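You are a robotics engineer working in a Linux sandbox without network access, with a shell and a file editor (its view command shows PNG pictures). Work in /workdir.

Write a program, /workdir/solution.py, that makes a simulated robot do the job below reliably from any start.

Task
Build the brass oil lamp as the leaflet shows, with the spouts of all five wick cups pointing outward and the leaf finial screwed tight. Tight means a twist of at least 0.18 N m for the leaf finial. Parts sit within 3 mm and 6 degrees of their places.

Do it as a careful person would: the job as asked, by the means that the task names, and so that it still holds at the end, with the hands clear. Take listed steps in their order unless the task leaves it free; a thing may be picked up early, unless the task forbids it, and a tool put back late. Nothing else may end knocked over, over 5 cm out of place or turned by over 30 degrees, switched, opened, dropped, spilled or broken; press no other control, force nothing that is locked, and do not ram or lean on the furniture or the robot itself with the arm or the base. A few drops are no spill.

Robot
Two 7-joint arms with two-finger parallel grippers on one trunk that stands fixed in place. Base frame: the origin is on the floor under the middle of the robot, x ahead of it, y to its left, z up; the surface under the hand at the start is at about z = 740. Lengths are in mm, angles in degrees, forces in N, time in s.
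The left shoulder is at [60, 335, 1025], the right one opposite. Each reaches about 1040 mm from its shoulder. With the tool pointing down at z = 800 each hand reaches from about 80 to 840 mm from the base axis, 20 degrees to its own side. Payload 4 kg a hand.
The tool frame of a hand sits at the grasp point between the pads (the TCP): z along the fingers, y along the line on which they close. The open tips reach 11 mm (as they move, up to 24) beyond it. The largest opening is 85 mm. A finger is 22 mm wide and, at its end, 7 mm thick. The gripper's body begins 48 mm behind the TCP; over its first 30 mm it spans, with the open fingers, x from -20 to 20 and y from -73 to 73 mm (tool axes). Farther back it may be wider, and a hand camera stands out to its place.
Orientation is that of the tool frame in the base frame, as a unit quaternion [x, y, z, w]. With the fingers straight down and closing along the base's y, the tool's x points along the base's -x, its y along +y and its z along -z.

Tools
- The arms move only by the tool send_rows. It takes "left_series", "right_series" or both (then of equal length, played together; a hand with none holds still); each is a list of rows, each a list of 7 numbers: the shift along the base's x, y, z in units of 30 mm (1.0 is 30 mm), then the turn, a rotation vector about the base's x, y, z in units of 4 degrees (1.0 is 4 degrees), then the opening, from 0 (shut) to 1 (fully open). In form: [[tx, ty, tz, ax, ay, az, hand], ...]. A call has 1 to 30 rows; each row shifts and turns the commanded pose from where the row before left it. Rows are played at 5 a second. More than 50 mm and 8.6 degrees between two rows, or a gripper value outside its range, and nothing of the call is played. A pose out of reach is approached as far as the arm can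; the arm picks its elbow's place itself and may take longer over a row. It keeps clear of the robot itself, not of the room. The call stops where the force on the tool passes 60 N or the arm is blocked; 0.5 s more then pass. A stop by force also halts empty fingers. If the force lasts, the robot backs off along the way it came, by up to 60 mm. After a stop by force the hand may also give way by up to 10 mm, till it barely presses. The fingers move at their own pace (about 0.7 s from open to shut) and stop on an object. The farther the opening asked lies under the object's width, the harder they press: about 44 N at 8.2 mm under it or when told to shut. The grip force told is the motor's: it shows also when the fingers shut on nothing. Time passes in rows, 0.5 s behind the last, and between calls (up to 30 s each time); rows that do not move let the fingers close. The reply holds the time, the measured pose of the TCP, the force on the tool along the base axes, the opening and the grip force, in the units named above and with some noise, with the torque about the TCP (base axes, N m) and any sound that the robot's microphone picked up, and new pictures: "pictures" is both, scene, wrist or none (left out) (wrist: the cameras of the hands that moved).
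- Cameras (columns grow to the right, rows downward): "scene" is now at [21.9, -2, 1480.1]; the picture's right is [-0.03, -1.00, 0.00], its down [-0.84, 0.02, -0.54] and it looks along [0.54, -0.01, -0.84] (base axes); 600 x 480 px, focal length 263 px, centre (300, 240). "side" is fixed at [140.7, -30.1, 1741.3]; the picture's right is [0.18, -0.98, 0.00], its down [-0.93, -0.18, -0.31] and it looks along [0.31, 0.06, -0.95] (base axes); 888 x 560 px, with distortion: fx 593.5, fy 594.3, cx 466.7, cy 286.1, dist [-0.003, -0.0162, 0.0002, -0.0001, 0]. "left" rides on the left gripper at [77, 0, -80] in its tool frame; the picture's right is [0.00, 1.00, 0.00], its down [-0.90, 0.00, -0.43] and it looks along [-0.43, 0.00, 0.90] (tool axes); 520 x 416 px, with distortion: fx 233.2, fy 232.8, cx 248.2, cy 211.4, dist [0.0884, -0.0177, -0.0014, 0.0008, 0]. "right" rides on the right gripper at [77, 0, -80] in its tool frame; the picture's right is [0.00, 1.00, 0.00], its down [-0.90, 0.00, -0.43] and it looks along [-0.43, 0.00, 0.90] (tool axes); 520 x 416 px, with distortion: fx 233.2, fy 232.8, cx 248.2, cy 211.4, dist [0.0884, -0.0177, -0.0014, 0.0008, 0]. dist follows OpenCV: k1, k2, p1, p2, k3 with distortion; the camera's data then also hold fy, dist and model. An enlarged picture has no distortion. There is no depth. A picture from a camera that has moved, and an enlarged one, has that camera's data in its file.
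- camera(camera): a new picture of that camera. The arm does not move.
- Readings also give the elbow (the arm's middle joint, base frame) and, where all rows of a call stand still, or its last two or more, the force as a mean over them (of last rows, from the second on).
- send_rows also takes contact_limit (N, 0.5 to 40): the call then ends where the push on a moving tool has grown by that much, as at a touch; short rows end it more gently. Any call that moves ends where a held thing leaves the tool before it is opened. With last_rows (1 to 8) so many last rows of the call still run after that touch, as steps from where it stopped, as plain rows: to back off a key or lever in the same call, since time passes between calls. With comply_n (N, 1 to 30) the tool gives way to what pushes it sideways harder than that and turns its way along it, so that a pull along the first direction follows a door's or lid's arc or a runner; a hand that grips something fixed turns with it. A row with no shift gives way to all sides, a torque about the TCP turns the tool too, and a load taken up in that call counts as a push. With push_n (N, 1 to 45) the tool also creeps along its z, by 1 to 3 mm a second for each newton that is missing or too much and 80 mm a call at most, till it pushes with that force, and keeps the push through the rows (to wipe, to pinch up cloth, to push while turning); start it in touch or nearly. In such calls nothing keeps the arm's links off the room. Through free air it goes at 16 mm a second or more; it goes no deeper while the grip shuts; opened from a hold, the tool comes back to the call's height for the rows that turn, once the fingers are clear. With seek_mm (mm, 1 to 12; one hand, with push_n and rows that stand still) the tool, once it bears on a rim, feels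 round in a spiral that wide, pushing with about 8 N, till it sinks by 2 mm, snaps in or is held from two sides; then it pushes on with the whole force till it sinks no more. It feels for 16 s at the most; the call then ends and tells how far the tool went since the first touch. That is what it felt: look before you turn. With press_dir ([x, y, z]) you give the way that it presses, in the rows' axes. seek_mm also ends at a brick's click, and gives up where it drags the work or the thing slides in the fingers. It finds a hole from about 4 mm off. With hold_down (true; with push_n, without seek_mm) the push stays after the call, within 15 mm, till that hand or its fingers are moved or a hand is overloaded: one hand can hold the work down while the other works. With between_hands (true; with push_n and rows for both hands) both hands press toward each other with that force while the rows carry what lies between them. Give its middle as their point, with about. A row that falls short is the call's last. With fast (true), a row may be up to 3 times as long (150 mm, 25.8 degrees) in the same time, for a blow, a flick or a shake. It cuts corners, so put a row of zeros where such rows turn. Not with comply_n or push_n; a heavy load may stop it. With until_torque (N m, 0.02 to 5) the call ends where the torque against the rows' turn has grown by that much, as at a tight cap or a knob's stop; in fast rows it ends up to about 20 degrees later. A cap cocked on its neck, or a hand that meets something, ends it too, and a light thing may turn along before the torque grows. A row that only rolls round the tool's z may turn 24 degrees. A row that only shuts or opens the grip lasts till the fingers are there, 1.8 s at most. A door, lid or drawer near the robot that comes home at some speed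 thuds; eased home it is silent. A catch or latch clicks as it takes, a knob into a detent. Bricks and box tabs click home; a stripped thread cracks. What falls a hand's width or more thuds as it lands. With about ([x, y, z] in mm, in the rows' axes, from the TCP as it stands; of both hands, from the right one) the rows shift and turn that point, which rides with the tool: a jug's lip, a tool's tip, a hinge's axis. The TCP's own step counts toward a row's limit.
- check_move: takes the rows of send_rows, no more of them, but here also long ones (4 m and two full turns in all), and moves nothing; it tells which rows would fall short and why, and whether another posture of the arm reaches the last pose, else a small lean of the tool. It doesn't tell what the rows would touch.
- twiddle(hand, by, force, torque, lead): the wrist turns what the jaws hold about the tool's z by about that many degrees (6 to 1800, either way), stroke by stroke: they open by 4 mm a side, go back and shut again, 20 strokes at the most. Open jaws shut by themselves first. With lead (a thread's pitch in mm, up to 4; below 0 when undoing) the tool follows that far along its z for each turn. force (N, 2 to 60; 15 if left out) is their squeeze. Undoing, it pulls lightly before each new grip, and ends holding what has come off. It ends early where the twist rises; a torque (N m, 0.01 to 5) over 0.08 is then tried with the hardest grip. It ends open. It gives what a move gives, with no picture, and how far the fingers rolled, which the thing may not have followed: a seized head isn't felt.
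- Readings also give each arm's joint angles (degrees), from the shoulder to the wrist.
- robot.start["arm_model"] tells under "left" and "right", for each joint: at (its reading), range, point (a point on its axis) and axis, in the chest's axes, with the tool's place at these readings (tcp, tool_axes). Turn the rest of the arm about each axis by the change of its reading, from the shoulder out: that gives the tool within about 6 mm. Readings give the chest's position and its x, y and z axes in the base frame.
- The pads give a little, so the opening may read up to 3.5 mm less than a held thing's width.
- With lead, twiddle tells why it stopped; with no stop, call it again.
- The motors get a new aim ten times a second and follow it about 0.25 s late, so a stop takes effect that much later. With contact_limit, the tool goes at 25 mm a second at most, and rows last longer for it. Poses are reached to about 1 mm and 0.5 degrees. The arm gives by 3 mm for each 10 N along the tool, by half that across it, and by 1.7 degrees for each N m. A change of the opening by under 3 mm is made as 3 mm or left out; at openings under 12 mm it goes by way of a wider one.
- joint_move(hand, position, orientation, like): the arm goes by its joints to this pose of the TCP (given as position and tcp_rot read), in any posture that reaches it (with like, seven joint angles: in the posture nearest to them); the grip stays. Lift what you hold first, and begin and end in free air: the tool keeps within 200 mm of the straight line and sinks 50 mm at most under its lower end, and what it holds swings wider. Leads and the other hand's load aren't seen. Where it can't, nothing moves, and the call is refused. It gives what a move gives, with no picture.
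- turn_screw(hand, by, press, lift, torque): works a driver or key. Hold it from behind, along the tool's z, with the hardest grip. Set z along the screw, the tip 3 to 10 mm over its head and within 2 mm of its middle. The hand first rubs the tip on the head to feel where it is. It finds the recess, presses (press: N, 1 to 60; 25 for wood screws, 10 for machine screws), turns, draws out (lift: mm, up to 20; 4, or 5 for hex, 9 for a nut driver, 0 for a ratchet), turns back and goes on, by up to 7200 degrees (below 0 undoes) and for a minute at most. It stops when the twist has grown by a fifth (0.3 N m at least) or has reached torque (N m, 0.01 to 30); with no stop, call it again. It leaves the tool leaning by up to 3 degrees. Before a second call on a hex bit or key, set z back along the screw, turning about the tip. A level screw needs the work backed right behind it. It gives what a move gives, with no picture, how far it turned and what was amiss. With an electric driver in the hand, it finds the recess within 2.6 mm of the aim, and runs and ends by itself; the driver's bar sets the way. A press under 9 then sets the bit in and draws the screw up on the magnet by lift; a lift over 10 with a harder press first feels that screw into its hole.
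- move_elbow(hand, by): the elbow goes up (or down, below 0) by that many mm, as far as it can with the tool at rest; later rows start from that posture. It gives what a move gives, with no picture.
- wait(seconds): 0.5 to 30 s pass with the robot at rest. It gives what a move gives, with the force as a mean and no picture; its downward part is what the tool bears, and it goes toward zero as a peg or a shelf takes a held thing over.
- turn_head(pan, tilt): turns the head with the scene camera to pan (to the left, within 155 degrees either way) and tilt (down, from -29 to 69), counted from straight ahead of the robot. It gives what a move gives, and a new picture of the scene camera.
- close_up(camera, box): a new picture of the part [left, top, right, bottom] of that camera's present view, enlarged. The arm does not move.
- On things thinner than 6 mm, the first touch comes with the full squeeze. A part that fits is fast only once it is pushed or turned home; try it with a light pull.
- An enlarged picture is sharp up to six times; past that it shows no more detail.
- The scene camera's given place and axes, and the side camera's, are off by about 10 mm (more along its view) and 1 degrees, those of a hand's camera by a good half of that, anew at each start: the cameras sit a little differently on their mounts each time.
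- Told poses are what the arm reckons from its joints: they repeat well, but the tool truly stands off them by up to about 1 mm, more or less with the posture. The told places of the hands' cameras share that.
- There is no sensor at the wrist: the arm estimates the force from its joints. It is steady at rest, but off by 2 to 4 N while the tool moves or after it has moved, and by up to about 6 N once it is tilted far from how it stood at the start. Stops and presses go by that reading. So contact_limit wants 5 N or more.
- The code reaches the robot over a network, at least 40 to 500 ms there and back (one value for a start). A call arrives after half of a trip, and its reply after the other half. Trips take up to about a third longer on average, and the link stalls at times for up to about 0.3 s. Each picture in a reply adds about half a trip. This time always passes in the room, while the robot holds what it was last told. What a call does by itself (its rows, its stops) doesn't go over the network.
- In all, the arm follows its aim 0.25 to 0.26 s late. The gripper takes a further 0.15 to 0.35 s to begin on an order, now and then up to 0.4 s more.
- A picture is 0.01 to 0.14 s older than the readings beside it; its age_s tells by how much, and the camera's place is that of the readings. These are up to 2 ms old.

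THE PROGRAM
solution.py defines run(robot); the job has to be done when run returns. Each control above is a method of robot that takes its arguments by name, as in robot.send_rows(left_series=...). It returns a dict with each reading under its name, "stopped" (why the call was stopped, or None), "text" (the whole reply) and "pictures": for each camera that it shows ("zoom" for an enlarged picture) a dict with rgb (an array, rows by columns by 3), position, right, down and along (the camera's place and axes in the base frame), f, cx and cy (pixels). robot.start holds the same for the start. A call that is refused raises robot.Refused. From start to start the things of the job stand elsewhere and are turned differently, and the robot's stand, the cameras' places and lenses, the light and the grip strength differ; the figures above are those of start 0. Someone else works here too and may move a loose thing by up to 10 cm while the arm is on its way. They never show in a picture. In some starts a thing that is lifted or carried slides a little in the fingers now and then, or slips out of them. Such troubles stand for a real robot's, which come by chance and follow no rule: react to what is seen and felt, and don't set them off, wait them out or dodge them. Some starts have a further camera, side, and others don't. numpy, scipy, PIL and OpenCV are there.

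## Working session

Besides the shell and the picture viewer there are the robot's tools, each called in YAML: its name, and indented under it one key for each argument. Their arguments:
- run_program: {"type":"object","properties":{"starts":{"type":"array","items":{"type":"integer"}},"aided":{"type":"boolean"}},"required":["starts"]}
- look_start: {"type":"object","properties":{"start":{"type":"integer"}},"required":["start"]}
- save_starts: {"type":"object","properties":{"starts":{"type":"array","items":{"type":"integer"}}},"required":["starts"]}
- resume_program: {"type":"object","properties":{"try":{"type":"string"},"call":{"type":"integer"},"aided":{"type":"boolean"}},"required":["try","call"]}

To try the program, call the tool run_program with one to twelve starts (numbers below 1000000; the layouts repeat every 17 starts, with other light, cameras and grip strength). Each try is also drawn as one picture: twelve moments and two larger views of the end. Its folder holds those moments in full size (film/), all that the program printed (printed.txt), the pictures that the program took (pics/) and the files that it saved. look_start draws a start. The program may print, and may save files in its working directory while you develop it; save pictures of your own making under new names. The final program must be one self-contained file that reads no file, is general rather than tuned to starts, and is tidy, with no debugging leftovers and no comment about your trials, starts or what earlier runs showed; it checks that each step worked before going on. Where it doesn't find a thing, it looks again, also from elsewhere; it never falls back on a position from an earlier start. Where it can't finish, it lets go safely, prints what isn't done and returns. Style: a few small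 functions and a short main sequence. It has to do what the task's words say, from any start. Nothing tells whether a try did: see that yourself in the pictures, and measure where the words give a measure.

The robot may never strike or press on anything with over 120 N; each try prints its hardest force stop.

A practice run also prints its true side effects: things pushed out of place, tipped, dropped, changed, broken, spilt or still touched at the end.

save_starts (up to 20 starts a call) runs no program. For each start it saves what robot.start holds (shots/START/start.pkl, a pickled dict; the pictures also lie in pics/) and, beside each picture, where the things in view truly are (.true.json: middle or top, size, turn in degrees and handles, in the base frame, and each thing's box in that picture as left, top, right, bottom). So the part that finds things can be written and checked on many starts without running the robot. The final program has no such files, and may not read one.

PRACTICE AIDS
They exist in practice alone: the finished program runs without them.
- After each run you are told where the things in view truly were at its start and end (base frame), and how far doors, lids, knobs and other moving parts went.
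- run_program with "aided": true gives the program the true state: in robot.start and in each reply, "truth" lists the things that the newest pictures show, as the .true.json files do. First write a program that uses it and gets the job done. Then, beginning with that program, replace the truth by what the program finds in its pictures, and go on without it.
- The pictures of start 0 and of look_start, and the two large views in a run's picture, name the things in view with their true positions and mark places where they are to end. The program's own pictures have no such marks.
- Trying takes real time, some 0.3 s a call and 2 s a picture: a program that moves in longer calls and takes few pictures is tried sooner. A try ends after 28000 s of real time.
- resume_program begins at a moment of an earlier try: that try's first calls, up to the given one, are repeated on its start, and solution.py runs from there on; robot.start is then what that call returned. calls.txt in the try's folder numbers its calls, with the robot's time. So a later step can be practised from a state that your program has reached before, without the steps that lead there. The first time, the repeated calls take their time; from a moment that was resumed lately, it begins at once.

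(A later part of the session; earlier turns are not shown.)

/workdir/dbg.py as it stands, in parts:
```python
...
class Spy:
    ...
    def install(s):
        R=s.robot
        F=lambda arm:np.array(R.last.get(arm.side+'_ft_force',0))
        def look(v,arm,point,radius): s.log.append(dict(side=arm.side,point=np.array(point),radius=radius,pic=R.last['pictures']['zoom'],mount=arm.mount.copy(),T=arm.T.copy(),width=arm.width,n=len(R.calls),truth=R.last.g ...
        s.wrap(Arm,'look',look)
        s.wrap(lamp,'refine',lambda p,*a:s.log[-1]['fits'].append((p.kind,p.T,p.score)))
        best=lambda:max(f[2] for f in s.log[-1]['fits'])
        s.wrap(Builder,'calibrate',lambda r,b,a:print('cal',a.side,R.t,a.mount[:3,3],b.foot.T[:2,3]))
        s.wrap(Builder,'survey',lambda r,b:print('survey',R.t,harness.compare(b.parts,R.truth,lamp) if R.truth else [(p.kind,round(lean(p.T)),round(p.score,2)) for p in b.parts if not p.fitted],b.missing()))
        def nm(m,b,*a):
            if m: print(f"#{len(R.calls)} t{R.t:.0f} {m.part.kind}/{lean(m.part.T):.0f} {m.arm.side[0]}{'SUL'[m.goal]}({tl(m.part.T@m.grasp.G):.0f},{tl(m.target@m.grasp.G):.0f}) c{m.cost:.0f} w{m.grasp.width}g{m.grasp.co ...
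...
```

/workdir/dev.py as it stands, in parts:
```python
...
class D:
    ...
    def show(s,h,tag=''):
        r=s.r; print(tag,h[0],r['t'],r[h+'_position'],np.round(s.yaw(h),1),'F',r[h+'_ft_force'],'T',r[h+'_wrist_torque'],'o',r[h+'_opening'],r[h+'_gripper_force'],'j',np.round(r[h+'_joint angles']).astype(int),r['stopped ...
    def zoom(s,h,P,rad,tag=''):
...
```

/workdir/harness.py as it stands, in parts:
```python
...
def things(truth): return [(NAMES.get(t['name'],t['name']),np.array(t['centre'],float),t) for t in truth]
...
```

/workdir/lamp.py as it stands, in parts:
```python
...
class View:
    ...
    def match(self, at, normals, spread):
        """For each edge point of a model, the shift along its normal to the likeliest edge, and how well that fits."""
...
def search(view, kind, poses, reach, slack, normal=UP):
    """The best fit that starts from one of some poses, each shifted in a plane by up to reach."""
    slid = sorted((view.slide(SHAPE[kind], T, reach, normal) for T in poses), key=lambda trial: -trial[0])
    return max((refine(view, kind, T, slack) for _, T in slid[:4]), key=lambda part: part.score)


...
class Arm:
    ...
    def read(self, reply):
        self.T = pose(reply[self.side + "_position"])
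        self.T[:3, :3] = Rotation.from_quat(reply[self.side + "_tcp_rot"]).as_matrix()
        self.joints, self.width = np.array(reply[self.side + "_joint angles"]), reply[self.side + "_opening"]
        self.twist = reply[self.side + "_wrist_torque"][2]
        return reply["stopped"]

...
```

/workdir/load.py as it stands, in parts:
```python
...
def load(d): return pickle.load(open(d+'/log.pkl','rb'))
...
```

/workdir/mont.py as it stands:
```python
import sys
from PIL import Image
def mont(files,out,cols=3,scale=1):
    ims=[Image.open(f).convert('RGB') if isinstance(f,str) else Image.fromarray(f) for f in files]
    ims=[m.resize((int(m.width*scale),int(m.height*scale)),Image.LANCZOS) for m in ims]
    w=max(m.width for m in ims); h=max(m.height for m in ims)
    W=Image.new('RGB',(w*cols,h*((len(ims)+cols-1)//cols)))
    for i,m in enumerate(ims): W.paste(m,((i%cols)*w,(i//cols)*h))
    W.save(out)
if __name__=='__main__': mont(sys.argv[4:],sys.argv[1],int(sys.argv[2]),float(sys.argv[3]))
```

```bash
cd /workdir; cut -c1-200 runs/022_start55/full.txt
```

```text
cal left 35.1 [-4.1  1.4  9.9] [574.1  71.9]
cal right 62.2 [-1.6 -6.4 -6. ] [573.8  72. ]
survey 121.4 tall/90:0.57 bracket/0:0.67 short/0:0.85 saucer/0:0.85 bead/0:0.78 cup/0:0.80 cup/0:0.83 cup/0:0.78 cup/63:0.64 cup/0:0.82 finial/95:0.73 []
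#53 t121 short/1 rU(-12,-12) c5 w27g0
 loc[35] True short 0.83 l0.0 err[-0.4  0.3  1.5] t0 y-50.0
Looking again, as the right hand did not get to its place: stopped in row 3 (right hand): the held thing left the tool; the commanded pose is now the measured one.
 lamp[37] 0.82 [573.3  71.8] err[-0.7 -0.2  0. ] t0 y-96.0
survey 233.2 tall/90:0.58 bracket/0:0.66 BAD short/109:short/970.44 saucer/0:0.83 bead/0:0.75 cup/0:0.81 cup/0:0.86 cup/0:0.82 cup/63:0.63 cup/0:0.77 finial/95:0.74 []
#109 t233 short/97 rU(29,-68) c25 w27g0
 loc[71] False short 0.69 l109.5 err[-0.9  0.6  0.8] t109 y-144.0
#113 t256 short/109 rU(41,-68) c31 w27g0
 loc[72] True short 0.77 l109.3 err[-1.2  0.3  0.4] t109 y-144.0
 hand[73] w24.8 0.93 d[-0.8 -0.  -0.1 -0.2  0.   0.1] l0.1 err[ 0.6 -1.5  1. ] t0 y-83.0
 down True 0.8 F[-0.2 -0.3  5.9]
 loc[74] True short 0.82 l0.0 err[ 0.8 -0.7  1.3] t0 y-83.0
#134 t295 cup/64 rU(-5,-68) c18 w42g2
 loc[75] False cup 0.72 l62.9 err[-1.7  4.8  3.4] t63 y47.0
#141 t315 cup/63 rU(-8,-68) c22 w42g3
 loc[76] True cup 0.76 l62.7 err[-1.8  5.4  3.3] t63 y47.0
 hand[77] w41.7 0.86 d[-0.7 -0.5  1.1  0.1 -0.  -0.1] l0.1 err[-2.6 -5.2 -0.2] t1 y150.0
 down True 1.1 F[-1.2 -0.3  4.1]
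 loc[78] True cup 0.83 l0.0 err[-2.5 -6.1  0.6] t0 y150.0
#163 t361 tall/90 lL(12,12) c18 w35g0
 loc[79] True tall 0.65 l89.9 err[-0.3 -0.8  0.7] t90 y170.0
 hand[80] w32.5 0.78 d[-0.8 -1.   1.1 -0.   0.  -0.1] l90.1 err[ 0.1 -0.4  0.5] t90 y136.0
 down True -1.6 F[ 0.2 -0.3 -3.3]
 loc[81] True tall 0.79 l90.0 err[ 0.6 -0.6  0.5] t90 y135.0
#183 t411 tall/90 lU(33,-57) c20 w35g0
 loc[82] True tall 0.75 l90.0 err[ 0.4 -0.6  0.9] t90 y135.0
 hand[83] w32.5 0.80 d[ 0.7 -0.5  0.7 -0.2  0.   0.1] l0.1 err[-0.1 -0.3 -0.1] t0 y-68.0
 down True 0.3 F[ 3.3 -1.2  2.6]
 loc[84] True tall 0.87 l0.0 err[ 0.5 -0.6  0.5] t0 y-68.0
#203 t463 tall/0 rS(33,33) c9 w35g0
 loc[85] True tall 0.83 l0.0 err[-0.1 -1.2  0.6] t0 y-68.0
 hand[86] w34.3 0.78 d[ 0.1 -0.2 -0.3  0.2 -0.   0.2] l0.2 err[-0.6 -1.2  0.4] t0 y-68.0
 tip[87] 0.77 d[ 0.7 -0.6  0.4]
 seated True 0.9 F[-1.1 -0.6  4.6]
 insp[88] True 0.72 d[0.2 0.  0.9] l0.2 
#228 t520 bracket/1 lS(33,33) c14 w27g1
 loc[89] True bracket 0.62 l0.0 err[-0.7  5.7  0.1] t0 y11.0
Looking again, as the five-armed bracket slipped out of the fingers.
 lamp[91] 0.62 [574.2  71.9] err[ 0.2 -0.1  0. ] t0 y-96.0
survey 634.6 MISS cup [ 699. -262.  754.] t63 MISS cup [ 699. -262.  819.] t63 MISS cup [ 699. -262. 1012.] t63 MISS cup [ 601. -260. 1008.] t63 BAD cup/36:cup/30.91 cup/1:0.91 cup/1:0.91 cup/1:0.91 t
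#284 t635 bracket/1 lS(-46,-45) c15 w27g2
 loc[122] True bracket 0.74 l0.0 err[-0.7  5.2 -0.1] t0 y13.0
Looking again, as the five-armed bracket slipped out of the fingers.
 lamp[124] 0.63 [573.2  72.5] err[ 0.2 -0.5  0. ] t0 y-96.0
survey 755.3 MISS cup [ 699. -262.  754.] t63 MISS cup [ 699. -262.  819.] t63 MISS cup [ 699. -262. 1012.] t63 MISS cup [ 601. -260. 1008.] t63 BAD cup/36:cup/30.91 cup/1:0.91 cup/1:0.91 cup/1:0.91 t
#339 t755 bracket/1 lS(34,33) c15 w27g2
 loc[156] True bracket 0.64 l0.0 err[-1.2  5.2  0. ] t0 y10.0
Looking again, as the five-armed bracket slipped out of the fingers.
 lamp[158] 0.63 [573.2  72.5] err[ 0.2 -0.5  0. ] t0 y-96.0
survey 873.8 MISS cup [ 699. -262.  754.] t63 MISS cup [ 699. -262.  819.] t63 MISS cup [ 699. -262. 1012.] t63 MISS cup [ 601. -260. 1008.] t63 BAD cup/36:cup/30.91 cup/1:0.91 cup/1:0.91 cup/1:0.91 t
#392 t874 bracket/2 lS(33,33) c15 w27g2
 loc[190] True bracket 0.62 l0.0 err[-0.8  5.9  0.1] t0 y8.0
 hand[191] w26.4 0.65 d[ 0.4 -0.2 -0.1 -0.   0.  -0. ] l0.1 err[4.2 3.5 0. ] t0 y-54.0
 tip[192] 0.66 d[-0.3 -0.4  0.3]
 seated True 0.1 F[ 2.3 -0.1  2.5]
 insp[193] True 0.68 d[0.9 0.2 0.4] l0.1 
#417 t936 cup/2 lS(2,-0) c2 w42g0
 loc[194] True cup 0.82 l0.0 err[-3.9 -3.5 -0.2] t0 y129.0
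 hand[195] w41.7 0.67 d[ 0.  -0.3  1.1  0.   0.  -0. ] l0.3 err[-1.4 -5.1 -0.4] t0 y162.0
 seat[196] 0.71 d[0.5 0.2 0.1]
 seated True -2.1 F[-0.3  0.   2.4]
 insp[197] True 0.80 d[-1.  -0.8  0.2] l0.9 yaw0.9
#440 t982 cup/1 lS(-13,-12) c4 w42g0
 loc[198] True cup 0.74 l0.0 err[-2.3  4.4 -0.3] t0 y19.0
 hand[199] w41.1 0.82 d[ 0.8  1.3  0.   0.1  0.  -0.3] l0.5 err[ 4.5 -3.3 -0.5] t0 y-127.0
 seat[200] 0.61 d[ 0.5 -0.6 -0.5]
 seated True -1.9 F[-0.1  1.   2.2]
 insp[201] True 0.88 d[-0.6  0.9 -1.8] l3.9 yaw-0.1
#462 t1026 cup/0 lS(0,-0) c1 w42g0
 loc[202] True cup 0.80 l0.0 err[-5.  -0.2 -0.2] t0 y92.0
 hand[203] w41.7 0.80 d[ 0.7  0.2  0.7  0.  -0.  -0.1] l0.2 err[-1.3  4.9 -0.1] t0 y18.0
 seat[204] 0.64 d[1.  1.9 0.1]
 seated True -0.6 F[-0.2  0.4  4.2]
 insp[205] True 0.83 d[-0.3  0.2  0.1] l0.7 yaw-0.1
#486 t1069 cup/3 rS(1,-0) c4 w42g2
 loc[206] True cup 0.77 l0.0 err[-3.1 -4.3  0.9] t0 y150.0
 hand[207] w40.8 0.70 d[ 0.5 -0.   0.1  0.   0.  -4.7] l0.0 err[3.  2.5 0.2] t0 y-50.0
 seat[208] 0.74 d[0.3 0.2 0.2]
 seated True -0.1 F[-2.1 -1.1  5.5]
 insp[209] True 0.80 d[ 0.7 -0.2  1.6] l0.5 yaw-0.4
#512 t1128 cup/1 rU(0,-0) c3 w42g0
 loc[210] True cup 0.72 l0.0 err[ 1.2 -5.   0.7] t0 y-161.0
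Looking again, as the wick cup slipped out of the fingers.
 lamp[212] 0.60 [572.8  72.5] err[-0.2 -0.5  0. ] t0 y-96.0
 cups 4 bracket 1.0 [(214, {'cup': np.float64(0.08), 'seat': np.float64(0.64)}), (215, {'cup': np.float64(0.8), 'seat': np.float64(0.19)}), (216, {'cup': np.float64(0.86), 'seat': np.float64(0.24)}), 
survey 1422.8 MISS cup [ 699. -262.  754.] t63 MISS cup [ 699. -262.  819.] t63 MISS cup [ 699. -262. 1012.] t63 MISS cup [ 601. -260. 1008.] t63 MISS cup [ 572. -233. 1006.] t36 MISS cup [ 575. -215.
survey 1655.0 MISS cup [ 699. -262.  754.] t63 MISS cup [ 699. -262.  819.] t63 MISS cup [ 699. -262. 1012.] t63 MISS cup [ 601. -260. 1008.] t63 MISS cup [ 572. -233. 1006.] t36 MISS cup [ 575. -215.
Stopped, as no wick cup is in sight and within reach. Not fitted: wick cup, short baluster, drip saucer, fluted bead, leaf finial
end t 1655.0 real 1784
```

View /workdir/runs/022_start52/film.png

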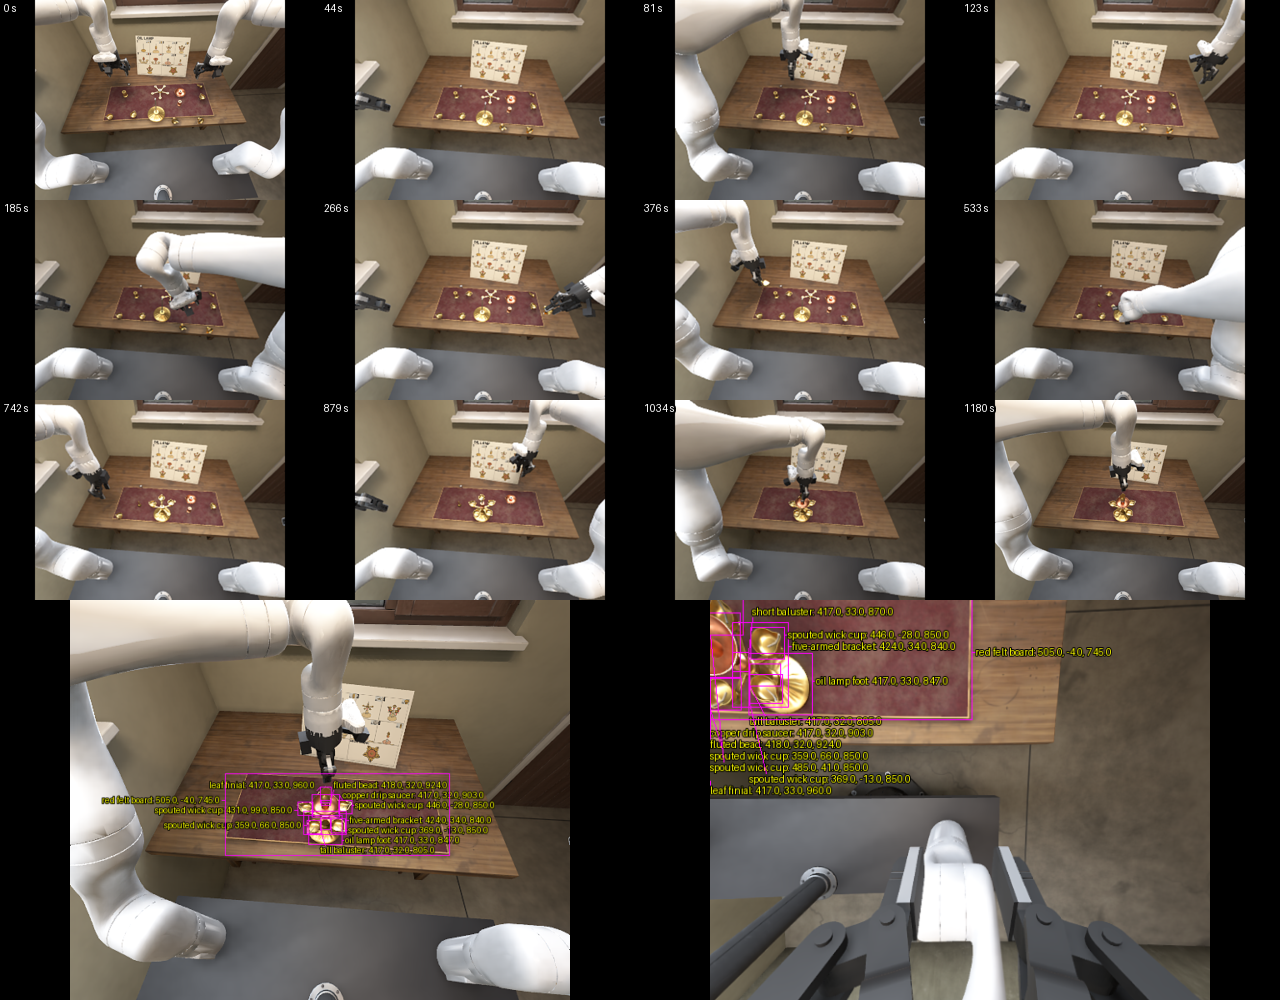

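```bash
cd /workdir; cat > cs.py <<'E'
"""python3 cs.py RUNDIR first last : compact list of calls"""
import sys,re,glob
d=glob.glob('runs/'+sys.argv[1]+'*')[0]; a,b=map(int,sys.argv[2:4])
for blk in open(d+'/calls_full.txt').read().split('--- ')[1:]:
    n=int(blk.split()[0])
    if not a<=n<=b: continue
    head=blk.split('\n')[0]; side='left' if 'left' in head else 'right'
    g=lambda k:(re.search(rf'^{k}: (.*)$',blk,re.M) or [0,''])[1]
    head=re.sub(r"'orientation.*|'like.*|\{|\}|'|_series|send_rows ",'',head); head=re.sub(r'(\d\.\d\d)\d+',r'\1',head)
    extra=[l[:110] for l in blk.split('\n')[1:] if l and not re.match(r'(left|right|t:|chest|head)',l)]
    print(head[:95],'|',g('t'),g(side+'_position'),'w',g(side+'_opening'),g(side+'_gripper_force'),'F',g(side+'_ft_force'),*extra)
E
python3 cs.py 022_start55 59 65; echo; python3 cs.py 022_start55 233 240; echo;  python3 cs.py 022_start55 290 295; echo;  python3 cs.py 022_start55 345 349; echo; python3 cs.py 022_start55 517 523
```

```text
59 right: (1, [0.04, 0.02, 0.05, 0.03, -0.07, -0.01, 0.48]) | 147.8 [660.5, -15.1, 826.1] w 41.1 0.1 F [0.0, -0.1, 0.1]
60 right: (9, [0.0, 0.0, -1.19, 0.0, 0.0, 0.0, 4.34]), contact_limit: 10 | 150.4 [661.2, -14.9, 789.7] w 41.1 0.1 F [1.1, 0.1, 1.4]
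61 right: (1, [0.0, 0.0, 0.0, 0.0, 0.0, 0.0, 0.0]) | 151.7 [660.9, -14.8, 789.5] w 26.9 40.4 F [0.6, -0.2, 1.7]
62 right: (5, [0.0, 0.0, 2.17, 0.0, 0.0, 0.0, 0.0]) | 153.5 [660.8, -15.2, 854.7] w 26.9 40.1 F [0.3, 1.1, -1.8]
63 right: (7, [0.0, 0.0, 6.01, 0.0, 0.0, 0.0, 0.0]) | 155.6 [660.6, -15.4, 1034.9] w 26.9 39.7 F [0.1, 0.1, -0.8]
64 joint_move hand: right, position: [421.12, -145.23, 1035.0],  | 160.9 [421.0, -145.1, 1035.3] w 26.9 39.9 F [1.3, 0.9, -0.6]
65 right: (7, [0.0, -0.0, -6.08, -0.0, -0.01, 0.04, 0.0]) | 162.4 [421.5, -144.9, 962.9] w 0.0 22.4 F [-0.3, 0.0, 0.6] heard: thud stopped in row 3 (right hand): the held thing left the tool; the commanded pose is now the measured one

233 left: (7, [-0.01, 0.0, -6.37, -0.01, -0.04, -0.01, 3.38]) | 539.3 [653.2, 366.7, 843.9] w 40.8 0.0 F [1.7, 0.4, -0.4]
235 left: (1, [0.01, -0.02, -0.98, -0.13, 0.2, -0.05, 0.48]) | 541.9 [652.8, 365.1, 814.6] w 40.8 0.0 F [1.4, 0.5, -1.0]
236 left: (1, [0.02, 0.03, -0.0, -0.01, 0.09, -0.04, 0.48]) | 542.9 [654.1, 366.5, 814.7] w 40.8 0.1 F [2.2, 0.2, -1.2]
237 left: (1, [-0.02, -0.02, -0.01, -0.0, -0.03, 0.1, 0.48]) | 543.9 [652.9, 366.6, 814.6] w 40.8 0.1 F [2.0, 0.6, -1.2]
238 left: (9, [0.0, 0.0, -1.17, 0.0, 0.0, 0.0, 4.34]), contact_limit: 10 | 546.4 [653.0, 366.0, 779.7] w 40.8 0.1 F [0.5, -0.4, 1.0]
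239 left: (1, [0.0, 0.0, 0.0, 0.0, 0.0, 0.0, 0.0]) | 547.8 [653.4, 367.0, 782.3] w 26.9 39.8 F [-0.3, 0.1, 4.5]
240 left: (5, [0.0, 0.0, 2.17, 0.0, 0.0, 0.0, 0.0]) | 549.9 [653.3, 366.1, 844.0] w 0.0 24.2 F [1.9, -1.6, -0.3] stopped in row 5 (left hand): the held thing left the tool; the commanded pose is now the measured one

290 left: (2, [0.01, -0.03, -1.01, -0.29, 0.27, -0.04, 0.96]) | 662.7 [651.9, 354.9, 813.8] w 41.1 0.0 F [0.8, -0.7, -1.9]
291 left: (9, [0.0, 0.0, -1.15, 0.0, 0.0, 0.0, 4.34]), contact_limit: 10 | 665.2 [652.4, 354.7, 780.3] w 41.1 0.0 F [1.7, -0.9, -1.4]
292 left: (1, [0.0, 0.0, 0.0, 0.0, 0.0, 0.0, 0.0]) | 666.8 [652.6, 354.9, 780.7] w 26.9 39.2 F [0.9, -1.4, -1.8]
293 left: (5, [0.0, 0.0, 2.17, 0.0, 0.0, 0.0, 0.0]) | 668.2 [652.3, 354.1, 837.2] w 0.0 21.9 F [0.9, -1.5, -2.9] stopped in row 5 (left hand): the held thing left the tool; the commanded pose is now the measured one
294 left: (7, [0.0, 0.0, 6.59, 0.0, 0.0, 0.0, 0.0]) | 670.4 [652.0, 354.2, 1035.4] w 0.0 21.7 F [1.4, -1.8, -3.4]
295 joint_move hand: left, position: [549.25, 328.65, 1035.68],  | 676.6 [549.0, 328.3, 1035.7] w 0.0 21.4 F [0.8, 0.9, -0.9]

345 left: (1, [0.04, 0.02, -1.0, -0.09, 0.25, -0.04, 0.48]) | 789.2 [653.9, 361.2, 815.9] w 40.8 0.0 F [0.6, -0.2, -0.9]
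346 left: (9, [0.0, 0.0, -1.16, 0.0, 0.0, 0.0, 4.34]), contact_limit: 10 | 791.7 [653.9, 361.4, 780.7] w 40.8 0.1 F [0.7, -0.4, -1.2]
347 left: (1, [0.0, 0.0, 0.0, 0.0, 0.0, 0.0, 0.0]) | 793.1 [654.0, 361.6, 782.1] w 26.9 39.9 F [-0.5, -0.4, 1.5]
348 left: (5, [0.0, 0.0, 2.17, 0.0, 0.0, 0.0, 0.0]) | 794.6 [654.7, 361.4, 837.4] w 0.0 24.4 F [0.1, -0.3, -3.2] stopped in row 5 (left hand): the held thing left the tool; the commanded pose is now the measured one
349 left: (7, [0.0, 0.0, 6.59, 0.0, 0.0, 0.0, 0.0]) | 796.7 [654.6, 362.0, 1035.5] w 0.0 23.4 F [0.5, -0.9, -2.5]

518 right: (1, [-0.02, -0.03, -0.98, 0.1, -0.11, -0.06, 0.66]) | 1152.5 [461.8, -279.8, 826.9] w 55.6 0.0 F [0.3, 0.5, 1.9]
519 right: (1, [0.01, 0.03, -0.02, 0.08, 0.01, 0.07, 0.66]) | 1153.5 [461.6, -278.6, 826.0] w 55.6 0.0 F [0.2, 0.0, 1.6]
520 right: (1, [0.02, -0.01, 0.01, -0.05, 0.03, 0.07, 0.66]) | 1154.4 [463.0, -278.3, 827.3] w 55.6 0.1 F [0.1, -0.3, 1.4]
521 right: (9, [0.0, 0.0, -1.2, 0.0, 0.0, 0.0, 5.93]), contact_limit: 10 | 1156.9 [461.9, -278.3, 790.4] w 55.6 0.1 F [0.8, 1.3, 1.8]
522 right: (1, [0.0, 0.0, 0.0, 0.0, 0.0, 0.0, 0.0]) | 1158.8 [462.3, -278.3, 790.8] w 41.7 39.4 F [1.1, 1.0, 1.1]
523 right: (5, [0.0, 0.0, 2.17, 0.0, 0.0, 0.0, 0.0]) | 1160.5 [463.0, -279.2, 856.7] w 42.0 0.1 F [0.2, 0.8, -0.5]
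```

```bash
cd /workdir; for s in 51 52 53; do echo == $s; grep -v "^ loc\[.*True\|^ hand\|^ tip\|^ seat\[\|seated True\|insp.*True\|down True" runs/022_start$s/full.txt | sed 's/MISS cup \[[^]]*\] t[0-9]*//g' | cut -c1-230; done
```

```text
== 51
cal left 33.7 [-3.8 -4.   0.1] [382.4 -71.3]
cal right 57.3 [ 0.7  3.  -6.9] [382.4 -72.2]
survey 115.8 tall/0:0.80 bracket/0:0.65 short/92:0.79 saucer/0:0.79 bead/0:0.86 cup/0:0.91 cup/0:0.90 cup/0:0.75 cup/0:0.83 cup/0:0.90 finial/103:0.66 []
 lamp[38] 0.80 [412.9 -13.2] err[-0.1 -1.2  0. ] t0 y154.0
#69 t151 bead/1 lU(-0,-0) c9 w27g1
#88 t187 cup/1 lU(-1,-0) c9 w42g0
#107 t229 cup/3 rU(3,-0) c9 w42g0
Looking again, as the fingers shut to 0 mm on a width of 42 mm.
 lamp[47] 0.79 [413.1 -13.3] err[ 0.1 -1.3  0. ] t0 y154.0
survey 325.2    cup/0:0.83 cup/0:0.83 cup/0:0.83   tall/0:0.76 bracket/0:0.61 short/92:0.79 saucer/0:0.79 bead/0:0.87 cup/0:0.83 cup/0:0.88 cup/0:0.83 cup/0:0.82 cup/0:0.85 finial/102:0.82 []
#161 t325 finial/101 rL(-1,-10) c9 w26g0
 loc[82] False finial 0.69 l100.1 err[ 1.5 -0.3 -1.1] t101 y178.0
#180 t366 finial/100 rU(32,-68) c27 w26g5
#202 t403 short/92 rL(-10,-10) c16 w27g3
#223 t450 short/92 rU(35,-57) c17 w27g0
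Looking again, as the short baluster slipped out of the fingers.
 lamp[91] 0.80 [413.1 -13.3] err[ 0.1 -1.3  0. ] t0 y154.0
survey 543.1    cup/0:0.82 cup/0:0.82 cup/0:0.82   tall/0:0.77 bracket/0:0.60 short/0:0.81 saucer/0:0.79 bead/0:0.86 cup/0:0.82 cup/0:0.89 cup/0:0.82 cup/0:0.82 cup/0:0.85 finial/0:0.54 []
#281 t543 tall/0 rS(33,33) c8 w35g0
#302 t595 bracket/0 rS(33,33) c14 w27g2
#331 t656 cup/3 rS(3,-0) c2 w42g0
#355 t700 cup/2 lS(2,-0) c3 w42g0
 insp[138] False 0.80 d[0. 0. 0.] l4.3 yaw-4.1
#379 t752 cup/4 lS(4,-0) c2 w42g0
 insp[142] False 0.78 d[0. 0. 0.] l4.4 yaw-9.7
#402 t782 cup/4 lS(4,-0) c2 w42g0
#424 t811 cup/0 rS(-12,-12) c6 w42g0
#448 t860 cup/3 lS(2,-0) c3 w42g0
  stop z-aim 17.7 step2 F[1.3 1.1 1.5] stopped in row 27 (left hand): the force
Looking again, as the left arm could not swing: stopped (left hand): the held thing left the tool; the commanded pose is now the measured one.
 lamp[153] 0.58 [413.4 -11.8] err[0.4 1.2 0. ] t0 y154.0
 cups 3 bracket 123.4 [(155, {'seat': np.float64(0.26), 'cup': np.float64(0.87)}), (156, {'seat': np.float64(0.23), 'cup': np.float64(0.91)}), (157, {'seat': np.float64(0.3), 'cup': np.float64(0.87)}), (158, {'seat': np.float64(0.
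survey 960.2    BAD cup/0:cup/650.62      cup/0:0.87 cup/0:0.87    cup/4:0.91 cup/1:0.91 cup/1:0.91      cup/0:0.87 BAD cup/1:cup/650.62 BAD cup/1:cup/650.62 tall/0:0.77 BAD tall/0:bracket/00.63 BAD bracket/0:tall/00.77 bracket/0:
#506 t960 cup/2 rS(-1,-0) c3 w42g0
 insp[188] False 0.83 d[0. 0. 0.] l0.7 yaw6.7
#527 t1013 cup/1 rS(1,-0) c2 w42g0
#548 t1045 cup/65 lU(8,-57) c20 w42g2
#571 t1098 cup/0 lS(0,-0) c1 w42g0
#595 t1149 short/1 lS(33,33) c7 w27g0
#618 t1190 saucer/0 rS(-0,-0) c7 w24g0
#643 t1234 bead/1 lS(0,-0) c12 w27g1
  stop z-aim 4.3 step1.0 F[3.3 0.5 1.5] stopped in row 8 (left hand): the force 
#666 t1275 finial/0 rS(0,-0) c3 w5g0
  stop z-aim 8.9 step1.0 F[0.5 0.4 0.1] stopped in row 10 (right hand): the forc
 screwed False 11.9 tw0.04-0.23 j[ 40.9  22.4  -2.2  88.1   1.9  66.2 151.4]
  stop z-aim 6.6 step1.0 F[0.5 1.4 0.7] stopped in row 13 (right hand): the forc
  roll 180 z992.4 tw0.0 j7 143 stopped in row 3 (right hand): the torque gre
  roll 5 z992.4 tw0.06 j7 139 
  roll 180 z985.5 tw-0.14 j7 138 stopped in row 3 (right hand): the torque gre
  roll 5 z985.5 tw0.38 j7 134 
 screwed True 2.1 tw0.38-0.09 j[ 41.5  25.6   0.6  84.7  -1.4  70.1 133.9]
The lamp is built.
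end t 1517.5 real 1832
== 52
cal left 35.4 [-1.8  3.  -3.4] [388.2  15.3]
cal right 58.7 [-6.  -7.2  0.9] [387.3  14.9]
survey 109.6 tall/0:0.84 bracket/0:0.57 short/0:0.86 saucer/0:0.86 bead/35:0.75 cup/0:0.79 cup/65:0.70 cup/0:0.93 cup/65:0.75 cup/0:0.88 finial/101:0.72 []
 lamp[38] 0.83 [417.6  34.5] err[-0.4  0.5  0. ] t0 y-170.0
#70 t156 cup/65 rU(1,-63) c18 w42g1
 loc[39] False cup 0.70 l64.6 err[1.2 5.3 1.7] t65 y-36.0
#74 t178 cup/65 rU(-2,-63) c23 w42g6
#95 t216 cup/64 rU(-4,-68) c33 w51g8
 loc[43] False cup 0.71 l64.6 err[ 2.7 -4.4  1.6] t65 y-127.0
#100 t230 cup/65 rU(-7,-68) c27 w42g7
#122 t295 finial/101 rL(11,2) c13 w26g0
#144 t339 finial/99 lL(3,-0) c14 w26g0
#166 t386 finial/102 rU(-69,33) c33 w26g8
 loc[55] False finial 0.54 l0.0 err[-0.4  0.4 -0.6] t0 y-142.0
#187 t440 tall/0 rS(33,33) c8 w35g0
#211 t485 bracket/0 rS(33,33) c12 w27g1
#234 t536 cup/0 rS(-0,-0) c3 w42g0
#257 t578 cup/0 lS(-0,-0) c3 w42g0
 insp[71] False 0.82 d[0. 0. 0.] l4.5 yaw-5.0
#281 t628 cup/5 lS(4,-0) c2 w42g0
 insp[75] False 0.83 d[0. 0. 0.] l4.6 yaw-3.1
#304 t659 cup/5 lS(4,-0) c2 w42g0
#328 t690 cup/0 lS(-12,-12) c3 w42g0
#351 t730 cup/1 lS(-0,-0) c4 w42g0
#372 t778 cup/1 rS(0,-0) c3 w42g0
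#394 t820 short/1 rS(32,33) c6 w27g0
#415 t864 saucer/0 rS(-0,-0) c4 w24g0
#437 t915 bead/35 lS(-11,-45) c21 w27g1
#463 t966 finial/0 lS(-0,-0) c3 w5g0
  stop z-aim 6.4 step1.0 F[0.4 4.4 2.1] stopped in row 12 (left hand): the force
 screwed True 3.0 tw0.18--0.11 j[ 15.2  27.1 -35.1  88.3  14.7  67.5  22.8]
The lamp is built.
end t 1179.7 real 1468
== 53
cal left 32.0 [-0.3 -1.7  2.6] [364.   -9.2]
cal right 51.8 [-1.1 -5.1 -3.3] [364.1  -8.5]
survey 100.0 tall/0:0.85 bracket/0:0.60 short/92:0.72 saucer/0:0.89 bead/180:0.70 cup/0:0.82 cup/0:0.85 cup/0:0.77 cup/0:0.77 cup/0:0.89 finial/91:0.69 []
 lamp[33] 0.86 [412.9 -27.8] err[0.9 0.2 0. ] t0 y-80.0
#64 t136 finial/90 rU(22,-68) c27 w26g5
 loc[36] False finial 0.62 l0.0 err[-1.   1.5 -0.5] t0 y30.0
#85 t181 bead/180 lL(-45,45) c35 w27g8
#106 t230 bead/90 lU(33,-57) c22 w27g0
#128 t271 short/92 lL(10,10) c14 w27g0
#149 t305 short/92 lU(29,-63) c17 w27g0
#169 t352 tall/0 lS(33,33) c7 w35g0
#193 t403 bracket/0 lS(33,33) c11 w27g1
#219 t455 cup/0 lS(-12,-12) c3 w42g0
#242 t494 cup/0 lS(-0,-0) c5 w42g0
 insp[64] False 0.76 d[0. 0. 0.] l4.8 yaw-3.5
#264 t535 cup/5 lS(4,-0) c2 w42g0
#287 t564 cup/1 lS(1,-0) c2 w42g1
#308 t607 cup/1 rS(1,-0) c4 w42g0
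#332 t661 cup/0 lS(-0,-0) c5 w42g0
#354 t702 short/0 lS(33,33) c7 w27g0
#376 t749 saucer/0 lS(-0,-0) c1 w24g0
#400 t786 bead/0 lS(0,-0) c10 w27g1
Looking again, as the fingers shut to 0 mm on a width of 27 mm.
 lamp[91] 0.48 [412.9 -27.4] err[-0.1  0.6  0. ] t0 y-80.0
 cups 5 bracket 149.9 [(92, {'cup': np.float64(0.81), 'seat': np.float64(0.23)}), (93, {'cup': np.float64(0.48), 'seat': np.float64(0.2)}), (94, {'cup': np.float64(0.49), 'seat': np.float64(0.17)}), (95, {'cup': np.float64(0.68), 
survey 852.9      cup/1:0.81    cup/5:0.48 cup/1:0.48 cup/1:0.48    cup/0:0.83 cup/0:0.83    cup/0:0.49 cup/0:0.49    cup/0:0.68 cup/0:0.68 BAD tall/0:saucer/00.85 tall/0:0.79 BAD tall/0:short/00.80 BAD tall/0:bracket/00.66 BAD br
#444 t853 bead/3 rS(-2,-0) c10 w27g1
#466 t903 finial/1 rS(0,-0) c2 w5g0
  stop z-aim 5.8 step1.0 F[-0.2 -2.4  1.3] stopped in row 15 (right hand): the forc
  roll 180 z981.6 tw-0.07 j7 137 stopped in row 3 (right hand): the torque gre
  roll 5 z981.6 tw0.51 j7 133 
 screwed True 1.1 tw0.51-0.16 j[ 40.1  24.3  -0.1  87.6  -0.3  68.  132.8]
The lamp is built.
end t 1122.7 real 1419
```

```bash
cd /workdir; python3 cs.py 022_start55 398 403 | tail -4; echo; python3 cs.py 022_start51 306 313| grep -A2 contact; echo;  python3 cs.py 022_start52 215 222| grep -A2 contact; echo;  python3 cs.py 022_start53 197 204| grep -A2 contact; echo; grep -h "left the tool\|heard" -c runs/022_start5*/calls_full.txt;  python3 cs.py 022_start51 1 900 | grep -B1 "left the tool\|heard" | cut -c1-220; echo; python3 cs.py 022_start55 523 527;  for s in 51 52 53 55; do echo $s; python3 cs.py 022_start$s 1 900 | grep ', 0.0\])\|joint_move' | grep -v "w 0.0\|w 85" | awk -F'|' '{split($2,a," "); if (a[7]<15) print}' | grep -v joint_move | cut -c1-150; done
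```

```text
400 left: (1, [0.0, -0.02, 0.03, 0.02, -0.0, -0.0, 0.48]) | 904.5 [662.1, 357.1, 816.1] w 41.1 0.1 F [0.6, -1.1, -0.9]
401 left: (9, [0.0, 0.0, -1.16, 0.0, 0.0, 0.0, 4.34]), contact_limit: 10 | 907.0 [661.7, 358.0, 780.7] w 41.1 0.1 F [0.2, -0.4, -1.0]
402 left: (1, [0.0, 0.0, 0.0, 0.0, 0.0, 0.0, 0.0]) | 908.5 [662.1, 357.1, 782.3] w 26.4 38.9 F [1.5, -1.6, 2.8]
403 left: (5, [0.0, 0.0, 2.17, 0.0, 0.0, 0.0, 0.0]) | 910.4 [661.6, 357.6, 846.2] w 26.4 39.6 F [0.5, -0.2, -4.7]

312 right: (9, [0.0, 0.0, -1.14, 0.0, 0.0, 0.0, 4.34]), contact_limit: 10 | 619.8 [638.4, 225.7, 781.7] w 41.2 0.1 F [-1.8, 1.7, 1.8]
313 right: (1, [0.0, 0.0, 0.0, 0.0, 0.0, 0.0, 0.0]) | 621.0 [638.4, 225.7, 781.9] w 26.8 42.4 F [-1.3, 1.2, 1.6]

218 right: (9, [0.0, 0.0, -1.17, 0.0, 0.0, 0.0, 4.34]), contact_limit: 10 | 500.9 [581.7, -27.0, 779.8] w 41.3 0.1 F [1.8, 0.8, 0.7]
219 right: (1, [0.0, 0.0, 0.0, 0.0, 0.0, 0.0, 0.0]) | 502.1 [583.1, -27.9, 781.9] w 26.9 37.9 F [2.4, -1.8, 4.3]
220 right: (5, [0.0, 0.0, 2.17, 0.0, 0.0, 0.0, 0.0]) | 503.7 [581.7, -26.8, 844.2] w 26.9 37.9 F [2.6, -0.3, -4.1]

202 left: (9, [0.0, 0.0, -1.14, 0.0, 0.0, 0.0, 4.34]), contact_limit: 10 | 424.0 [648.7, 318.8, 779.8] w 40.9 0.1 F [2.3, -1.7, -1.4]
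203 left: (1, [0.0, 0.0, 0.0, 0.0, 0.0, 0.0, 0.0]) | 425.2 [648.8, 318.8, 779.8] w 29.7 29.9 F [2.2, -1.6, -1.3]
204 left: (5, [0.0, 0.0, 2.17, 0.0, 0.0, 0.0, 0.0]) | 426.7 [649.3, 319.7, 844.9] w 29.7 29.5 F [2.9, -2.4, -3.7]

4
0
0
6
236 joint_move hand: right, position: [584.56, -104.66, 1035.0],  | 477.8 [584.6, -104.4, 1035.0] w 24.8 42.8 F [-3.6, 1.3, -1.2]
237 right: (7, [-0.0, -0.01, -6.2, -0.05, 0.02, 0.02, 0.0]) | 479.8 [584.3, -104.1, 849.4] w 0.0 27.1 F [-2.6, 2.3, 0.5] heard: thud stopped in row 7 (right hand): the held thing left the tool; the commanded pose is now 
--
459 left: (6, [0.0, 0.0, 5.94, 0.0, 0.0, 0.0, 0.0]) | 881.9 [462.9, 286.4, 1035.1] w 41.6 42.3 F [0.8, 0.8, -1.0]
460 joint_move hand: left, position: [450.21, 28.87, 1035.0],  | 883.9 [473.4, 242.5, 1036.6] w 5.2 1.4 F [2.0, 0.2, 0.2] heard: thud stopped (left hand): the held thing left the tool; the commanded pose is now the measu

523 right: (5, [0.0, 0.0, 2.17, 0.0, 0.0, 0.0, 0.0]) | 1160.5 [463.0, -279.2, 856.7] w 42.0 0.1 F [0.2, 0.8, -0.5]
524 right: (6, [0.0, 0.0, 5.94, 0.0, 0.0, 0.0, 0.0]) | 1161.2 [462.4, -278.9, 863.8] w 8.0 1.7 F [0.6, 0.4, 0.8] stopped in row 1 (right hand): the held thing left the tool; the commanded pose is now the measured one
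525 joint_move hand: right, position: [490.55, -226.52, 1035.97],  | 1163.8 [490.4, -226.1, 1036.4] w 0.0 31.5 F [0.4, -0.2, 0.2]
526 joint_move hand: right, position: [478.58, -169.88, 1036.08],  | 1166.5 [478.8, -170.1, 1035.8] w 0.0 31.8 F [0.1, 0.0, 1.4]
527 joint_move hand: right, position: [427.48, -63.40, 1035.0],  | 1170.8 [427.5, -63.5, 1035.5] w 0.0 33.0 F [1.5, 0.5, 0.4]
51
52
53
55
523 right: (5, [0.0, 0.0, 2.17, 0.0, 0.0, 0.0, 0.0]) | 1160.5 [463.0, -279.2, 856.7] w 42.0 0.1 F [0.2, 0.8, -0.5]
524 right: (6, [0.0, 0.0, 5.94, 0.0, 0.0, 0.0, 0.0]) | 1161.2 [462.4, -278.9, 863.8] w 8.0 1.7 F [0.6, 0.4, 0.8] stopped in row 1 (right hand): the he
```

```bash
cd /workdir; python3 cs.py 022_start51 108 116; grep -A3 "^#107" runs/022_start51/full.txt | cut -c1-150; python3 cs.py 022_start53 401 410;  grep -A3 "^#400" runs/022_start53/full.txt| cut -c1-150; python3 - <<'E'
from load import *
for d,k,ids in(('022_start51','cup',(45,50,55,60,65,70,75,80)),('022_start53','bead',(89,100,105,110,115,120))):
    L=load('runs/'+d)['log']
    for i in ids:
        if i<len(L): print(d,i,[(c.tolist(),t['yaw']) for kk,c,t in harness.things(L[i]['truth']) if kk==k])
E
```

```text
108 left: (6, [0.0, 0.0, 5.89, 0.0, 0.0, 0.0, 3.95]) | 233.3 [461.5, 286.5, 1035.0] w 56.4 0.0 F [0.7, 1.9, 0.2]
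109 joint_move hand: left, position: [174.16, 335.0, 1209.84],  | 236.3 [173.9, 334.9, 1209.8] w 56.4 0.0 F [1.0, 0.6, -1.3]
110 right: (1, [0.0, 0.0, 0.0, 0.0, 0.0, 0.0, 0.66]) | 237.7 [173.8, -335.3, 1209.8] w 56.4 0.0 F [1.4, 0.6, 2.5]
111 joint_move hand: right, position: [528.25, -80.35, 1035.0],  | 244.7 [528.5, -80.7, 1034.8] w 56.4 0.0 F [-0.7, 0.5, -0.2]
112 right: (6, [-0.01, 0.01, -5.96, -0.03, -0.03, 0.01, 3.95]) | 246.5 [528.8, -79.4, 855.3] w 56.4 0.0 F [-0.9, 0.1, -0.5]
114 right: (1, [-0.04, -0.02, -0.97, 0.49, 0.51, 0.02, 0.66]) | 248.9 [526.9, -79.5, 827.2] w 56.4 0.2 F [-0.9, 2.2, -0.2]
115 right: (1, [0.02, -0.02, -0.03, -0.02, 0.03, 0.02, 0.66]) | 249.7 [527.9, -81.3, 826.0] w 56.4 0.0 F [-3.1, 0.8, 0.2]
116 right: (1, [-0.01, 0.04, 0.01, -0.02, 0.03, 0.02, 0.66]) | 250.4 [527.6, -80.1, 825.9] w 56.4 0.0 F [-1.2, -1.0, 1.5]
#107 t229 cup/3 rU(3,-0) c9 w42g0
 loc[45] True cup 0.83 l0.0 err[ 4.6 -2.   0.6] t0 y-115.0
Looking again, as the fingers shut to 0 mm on a width of 42 mm.
 lamp[47] 0.79 [413.1 -13.3] err[ 0.1 -1.3  0. ] t0 y154.0
401 left: (1, [0.0, 0.0, 0.0, 0.0, 0.0, 0.0, 0.48]) | 788.6 [412.1, -28.3, 983.8] w 41.2 0.1 F [2.5, -1.2, -0.4]
402 left: (2, [0.0, 0.0, 1.71, 0.0, 0.0, 0.0, 0.96]) | 789.5 [411.8, -27.9, 1035.5] w 41.2 0.0 F [1.3, -0.3, -2.9]
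403 joint_move hand: left, position: [434.39, 164.80, 1035.0],  | 794.4 [434.6, 165.2, 1035.0] w 41.2 0.0 F [2.4, -2.4, 0.2]
404 left: (7, [-0.01, -0.01, -6.49, -0.02, -0.01, 0.0, 3.38]) | 796.4 [434.5, 164.0, 840.3] w 41.2 0.1 F [1.7, -0.5, 0.3]
406 left: (1, [-0.03, 0.0, -0.99, -0.02, -0.01, 0.03, 0.48]) | 799.4 [433.0, 164.1, 810.5] w 41.2 0.0 F [2.8, -1.6, -1.1]
407 left: (9, [0.0, 0.0, -1.16, 0.0, 0.0, 0.0, 4.34]), contact_limit: 10 | 801.8 [433.4, 164.3, 775.8] w 41.2 0.0 F [2.9, -0.3, -0.1]
408 left: (1, [0.0, 0.0, 0.0, 0.0, 0.0, 0.0, 0.0]) | 803.6 [433.4, 164.4, 775.8] w 0.0 16.7 F [2.9, -0.3, 0.0]
409 left: (1, [0.0, 0.0, 0.0, 0.0, 0.0, 0.0, 0.48]) | 804.9 [433.4, 164.4, 775.8] w 41.2 0.0 F [2.9, -0.2, -0.1]
410 left: (9, [0.0, 0.0, 8.64, 0.0, 0.0, 0.0, 4.34]) | 807.3 [433.3, 164.1, 1034.9] w 41.2 0.2 F [0.9, -2.3, -1.9]
#400 t786 bead/0 lS(0,-0) c10 w27g1
 loc[89] True bead 0.83 l0.0 err[-0.4  0.1  0.8] t0 y-23.0
Looking again, as the fingers shut to 0 mm on a width of 27 mm.
 lamp[91] 0.48 [412.9 -27.4] err[-0.1  0.6  0. ] t0 y-80.0
022_start51 45 [([467.0, 285.0, 765.0], 89.0), ([523.0, -78.0, 765.0], -115.0), ([374.0, -314.0, 765.0], -102.0), ([375.0, -239.0, 765.0], 56.0), ([476.0, 174.0, 765.0], 160.0)]
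022_start51 50 [([467.0, 285.0, 765.0], 89.0), ([575.0, -20.0, 765.0], -119.0), ([374.0, -314.0, 765.0], -102.0), ([375.0, -239.0, 765.0], 56.0), ([476.0, 174.0, 765.0], 160.0)]
022_start51 55 [([467.0, 285.0, 765.0], 89.0), ([575.0, -20.0, 765.0], -119.0), ([374.0, -314.0, 765.0], -102.0), ([375.0, -239.0, 765.0], 56.0), ([476.0, 174.0, 765.0], 160.0)]
022_start51 60 [([467.0, 285.0, 765.0], 89.0), ([575.0, -20.0, 765.0], -119.0), ([374.0, -314.0, 765.0], -102.0), ([375.0, -239.0, 765.0], 56.0), ([476.0, 174.0, 765.0], 160.0)]
022_start51 65 [([467.0, 285.0, 765.0], 89.0), ([575.0, -20.0, 765.0], -119.0), ([374.0, -314.0, 765.0], -102.0), ([375.0, -239.0, 765.0], 56.0), ([476.0, 174.0, 765.0], 160.0)]
022_start51 70 [([467.0, 285.0, 765.0], 89.0), ([575.0, -20.0, 765.0], -119.0), ([374.0, -314.0, 765.0], -102.0), ([375.0, -239.0, 765.0], 56.0), ([476.0, 174.0, 765.0], 160.0)]
022_start51 75 [([467.0, 285.0, 765.0], 89.0), ([575.0, -20.0, 765.0], -119.0), ([374.0, -314.0, 765.0], -102.0), ([375.0, -239.0, 765.0], 56.0), ([476.0, 174.0, 765.0], 160.0)]
022_start51 80 [([467.0, 285.0, 765.0], 89.0), ([575.0, -20.0, 765.0], -119.0), ([374.0, -314.0, 765.0], -102.0), ([375.0, -239.0, 765.0], 56.0), ([476.0, 174.0, 765.0], 160.0)]
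022_start53 89 [([434.0, 164.0, 758.0], -23.0)]
022_start53 100 [([507.0, 119.0, 758.0], -26.0)]
022_start53 105 [([507.0, 119.0, 758.0], -26.0)]
022_start53 110 [([507.0, 119.0, 758.0], -26.0)]
022_start53 115 [([507.0, 119.0, 758.0], -26.0)]
022_start53 120 [([413.0, -28.0, 924.0], -23.0)]
```

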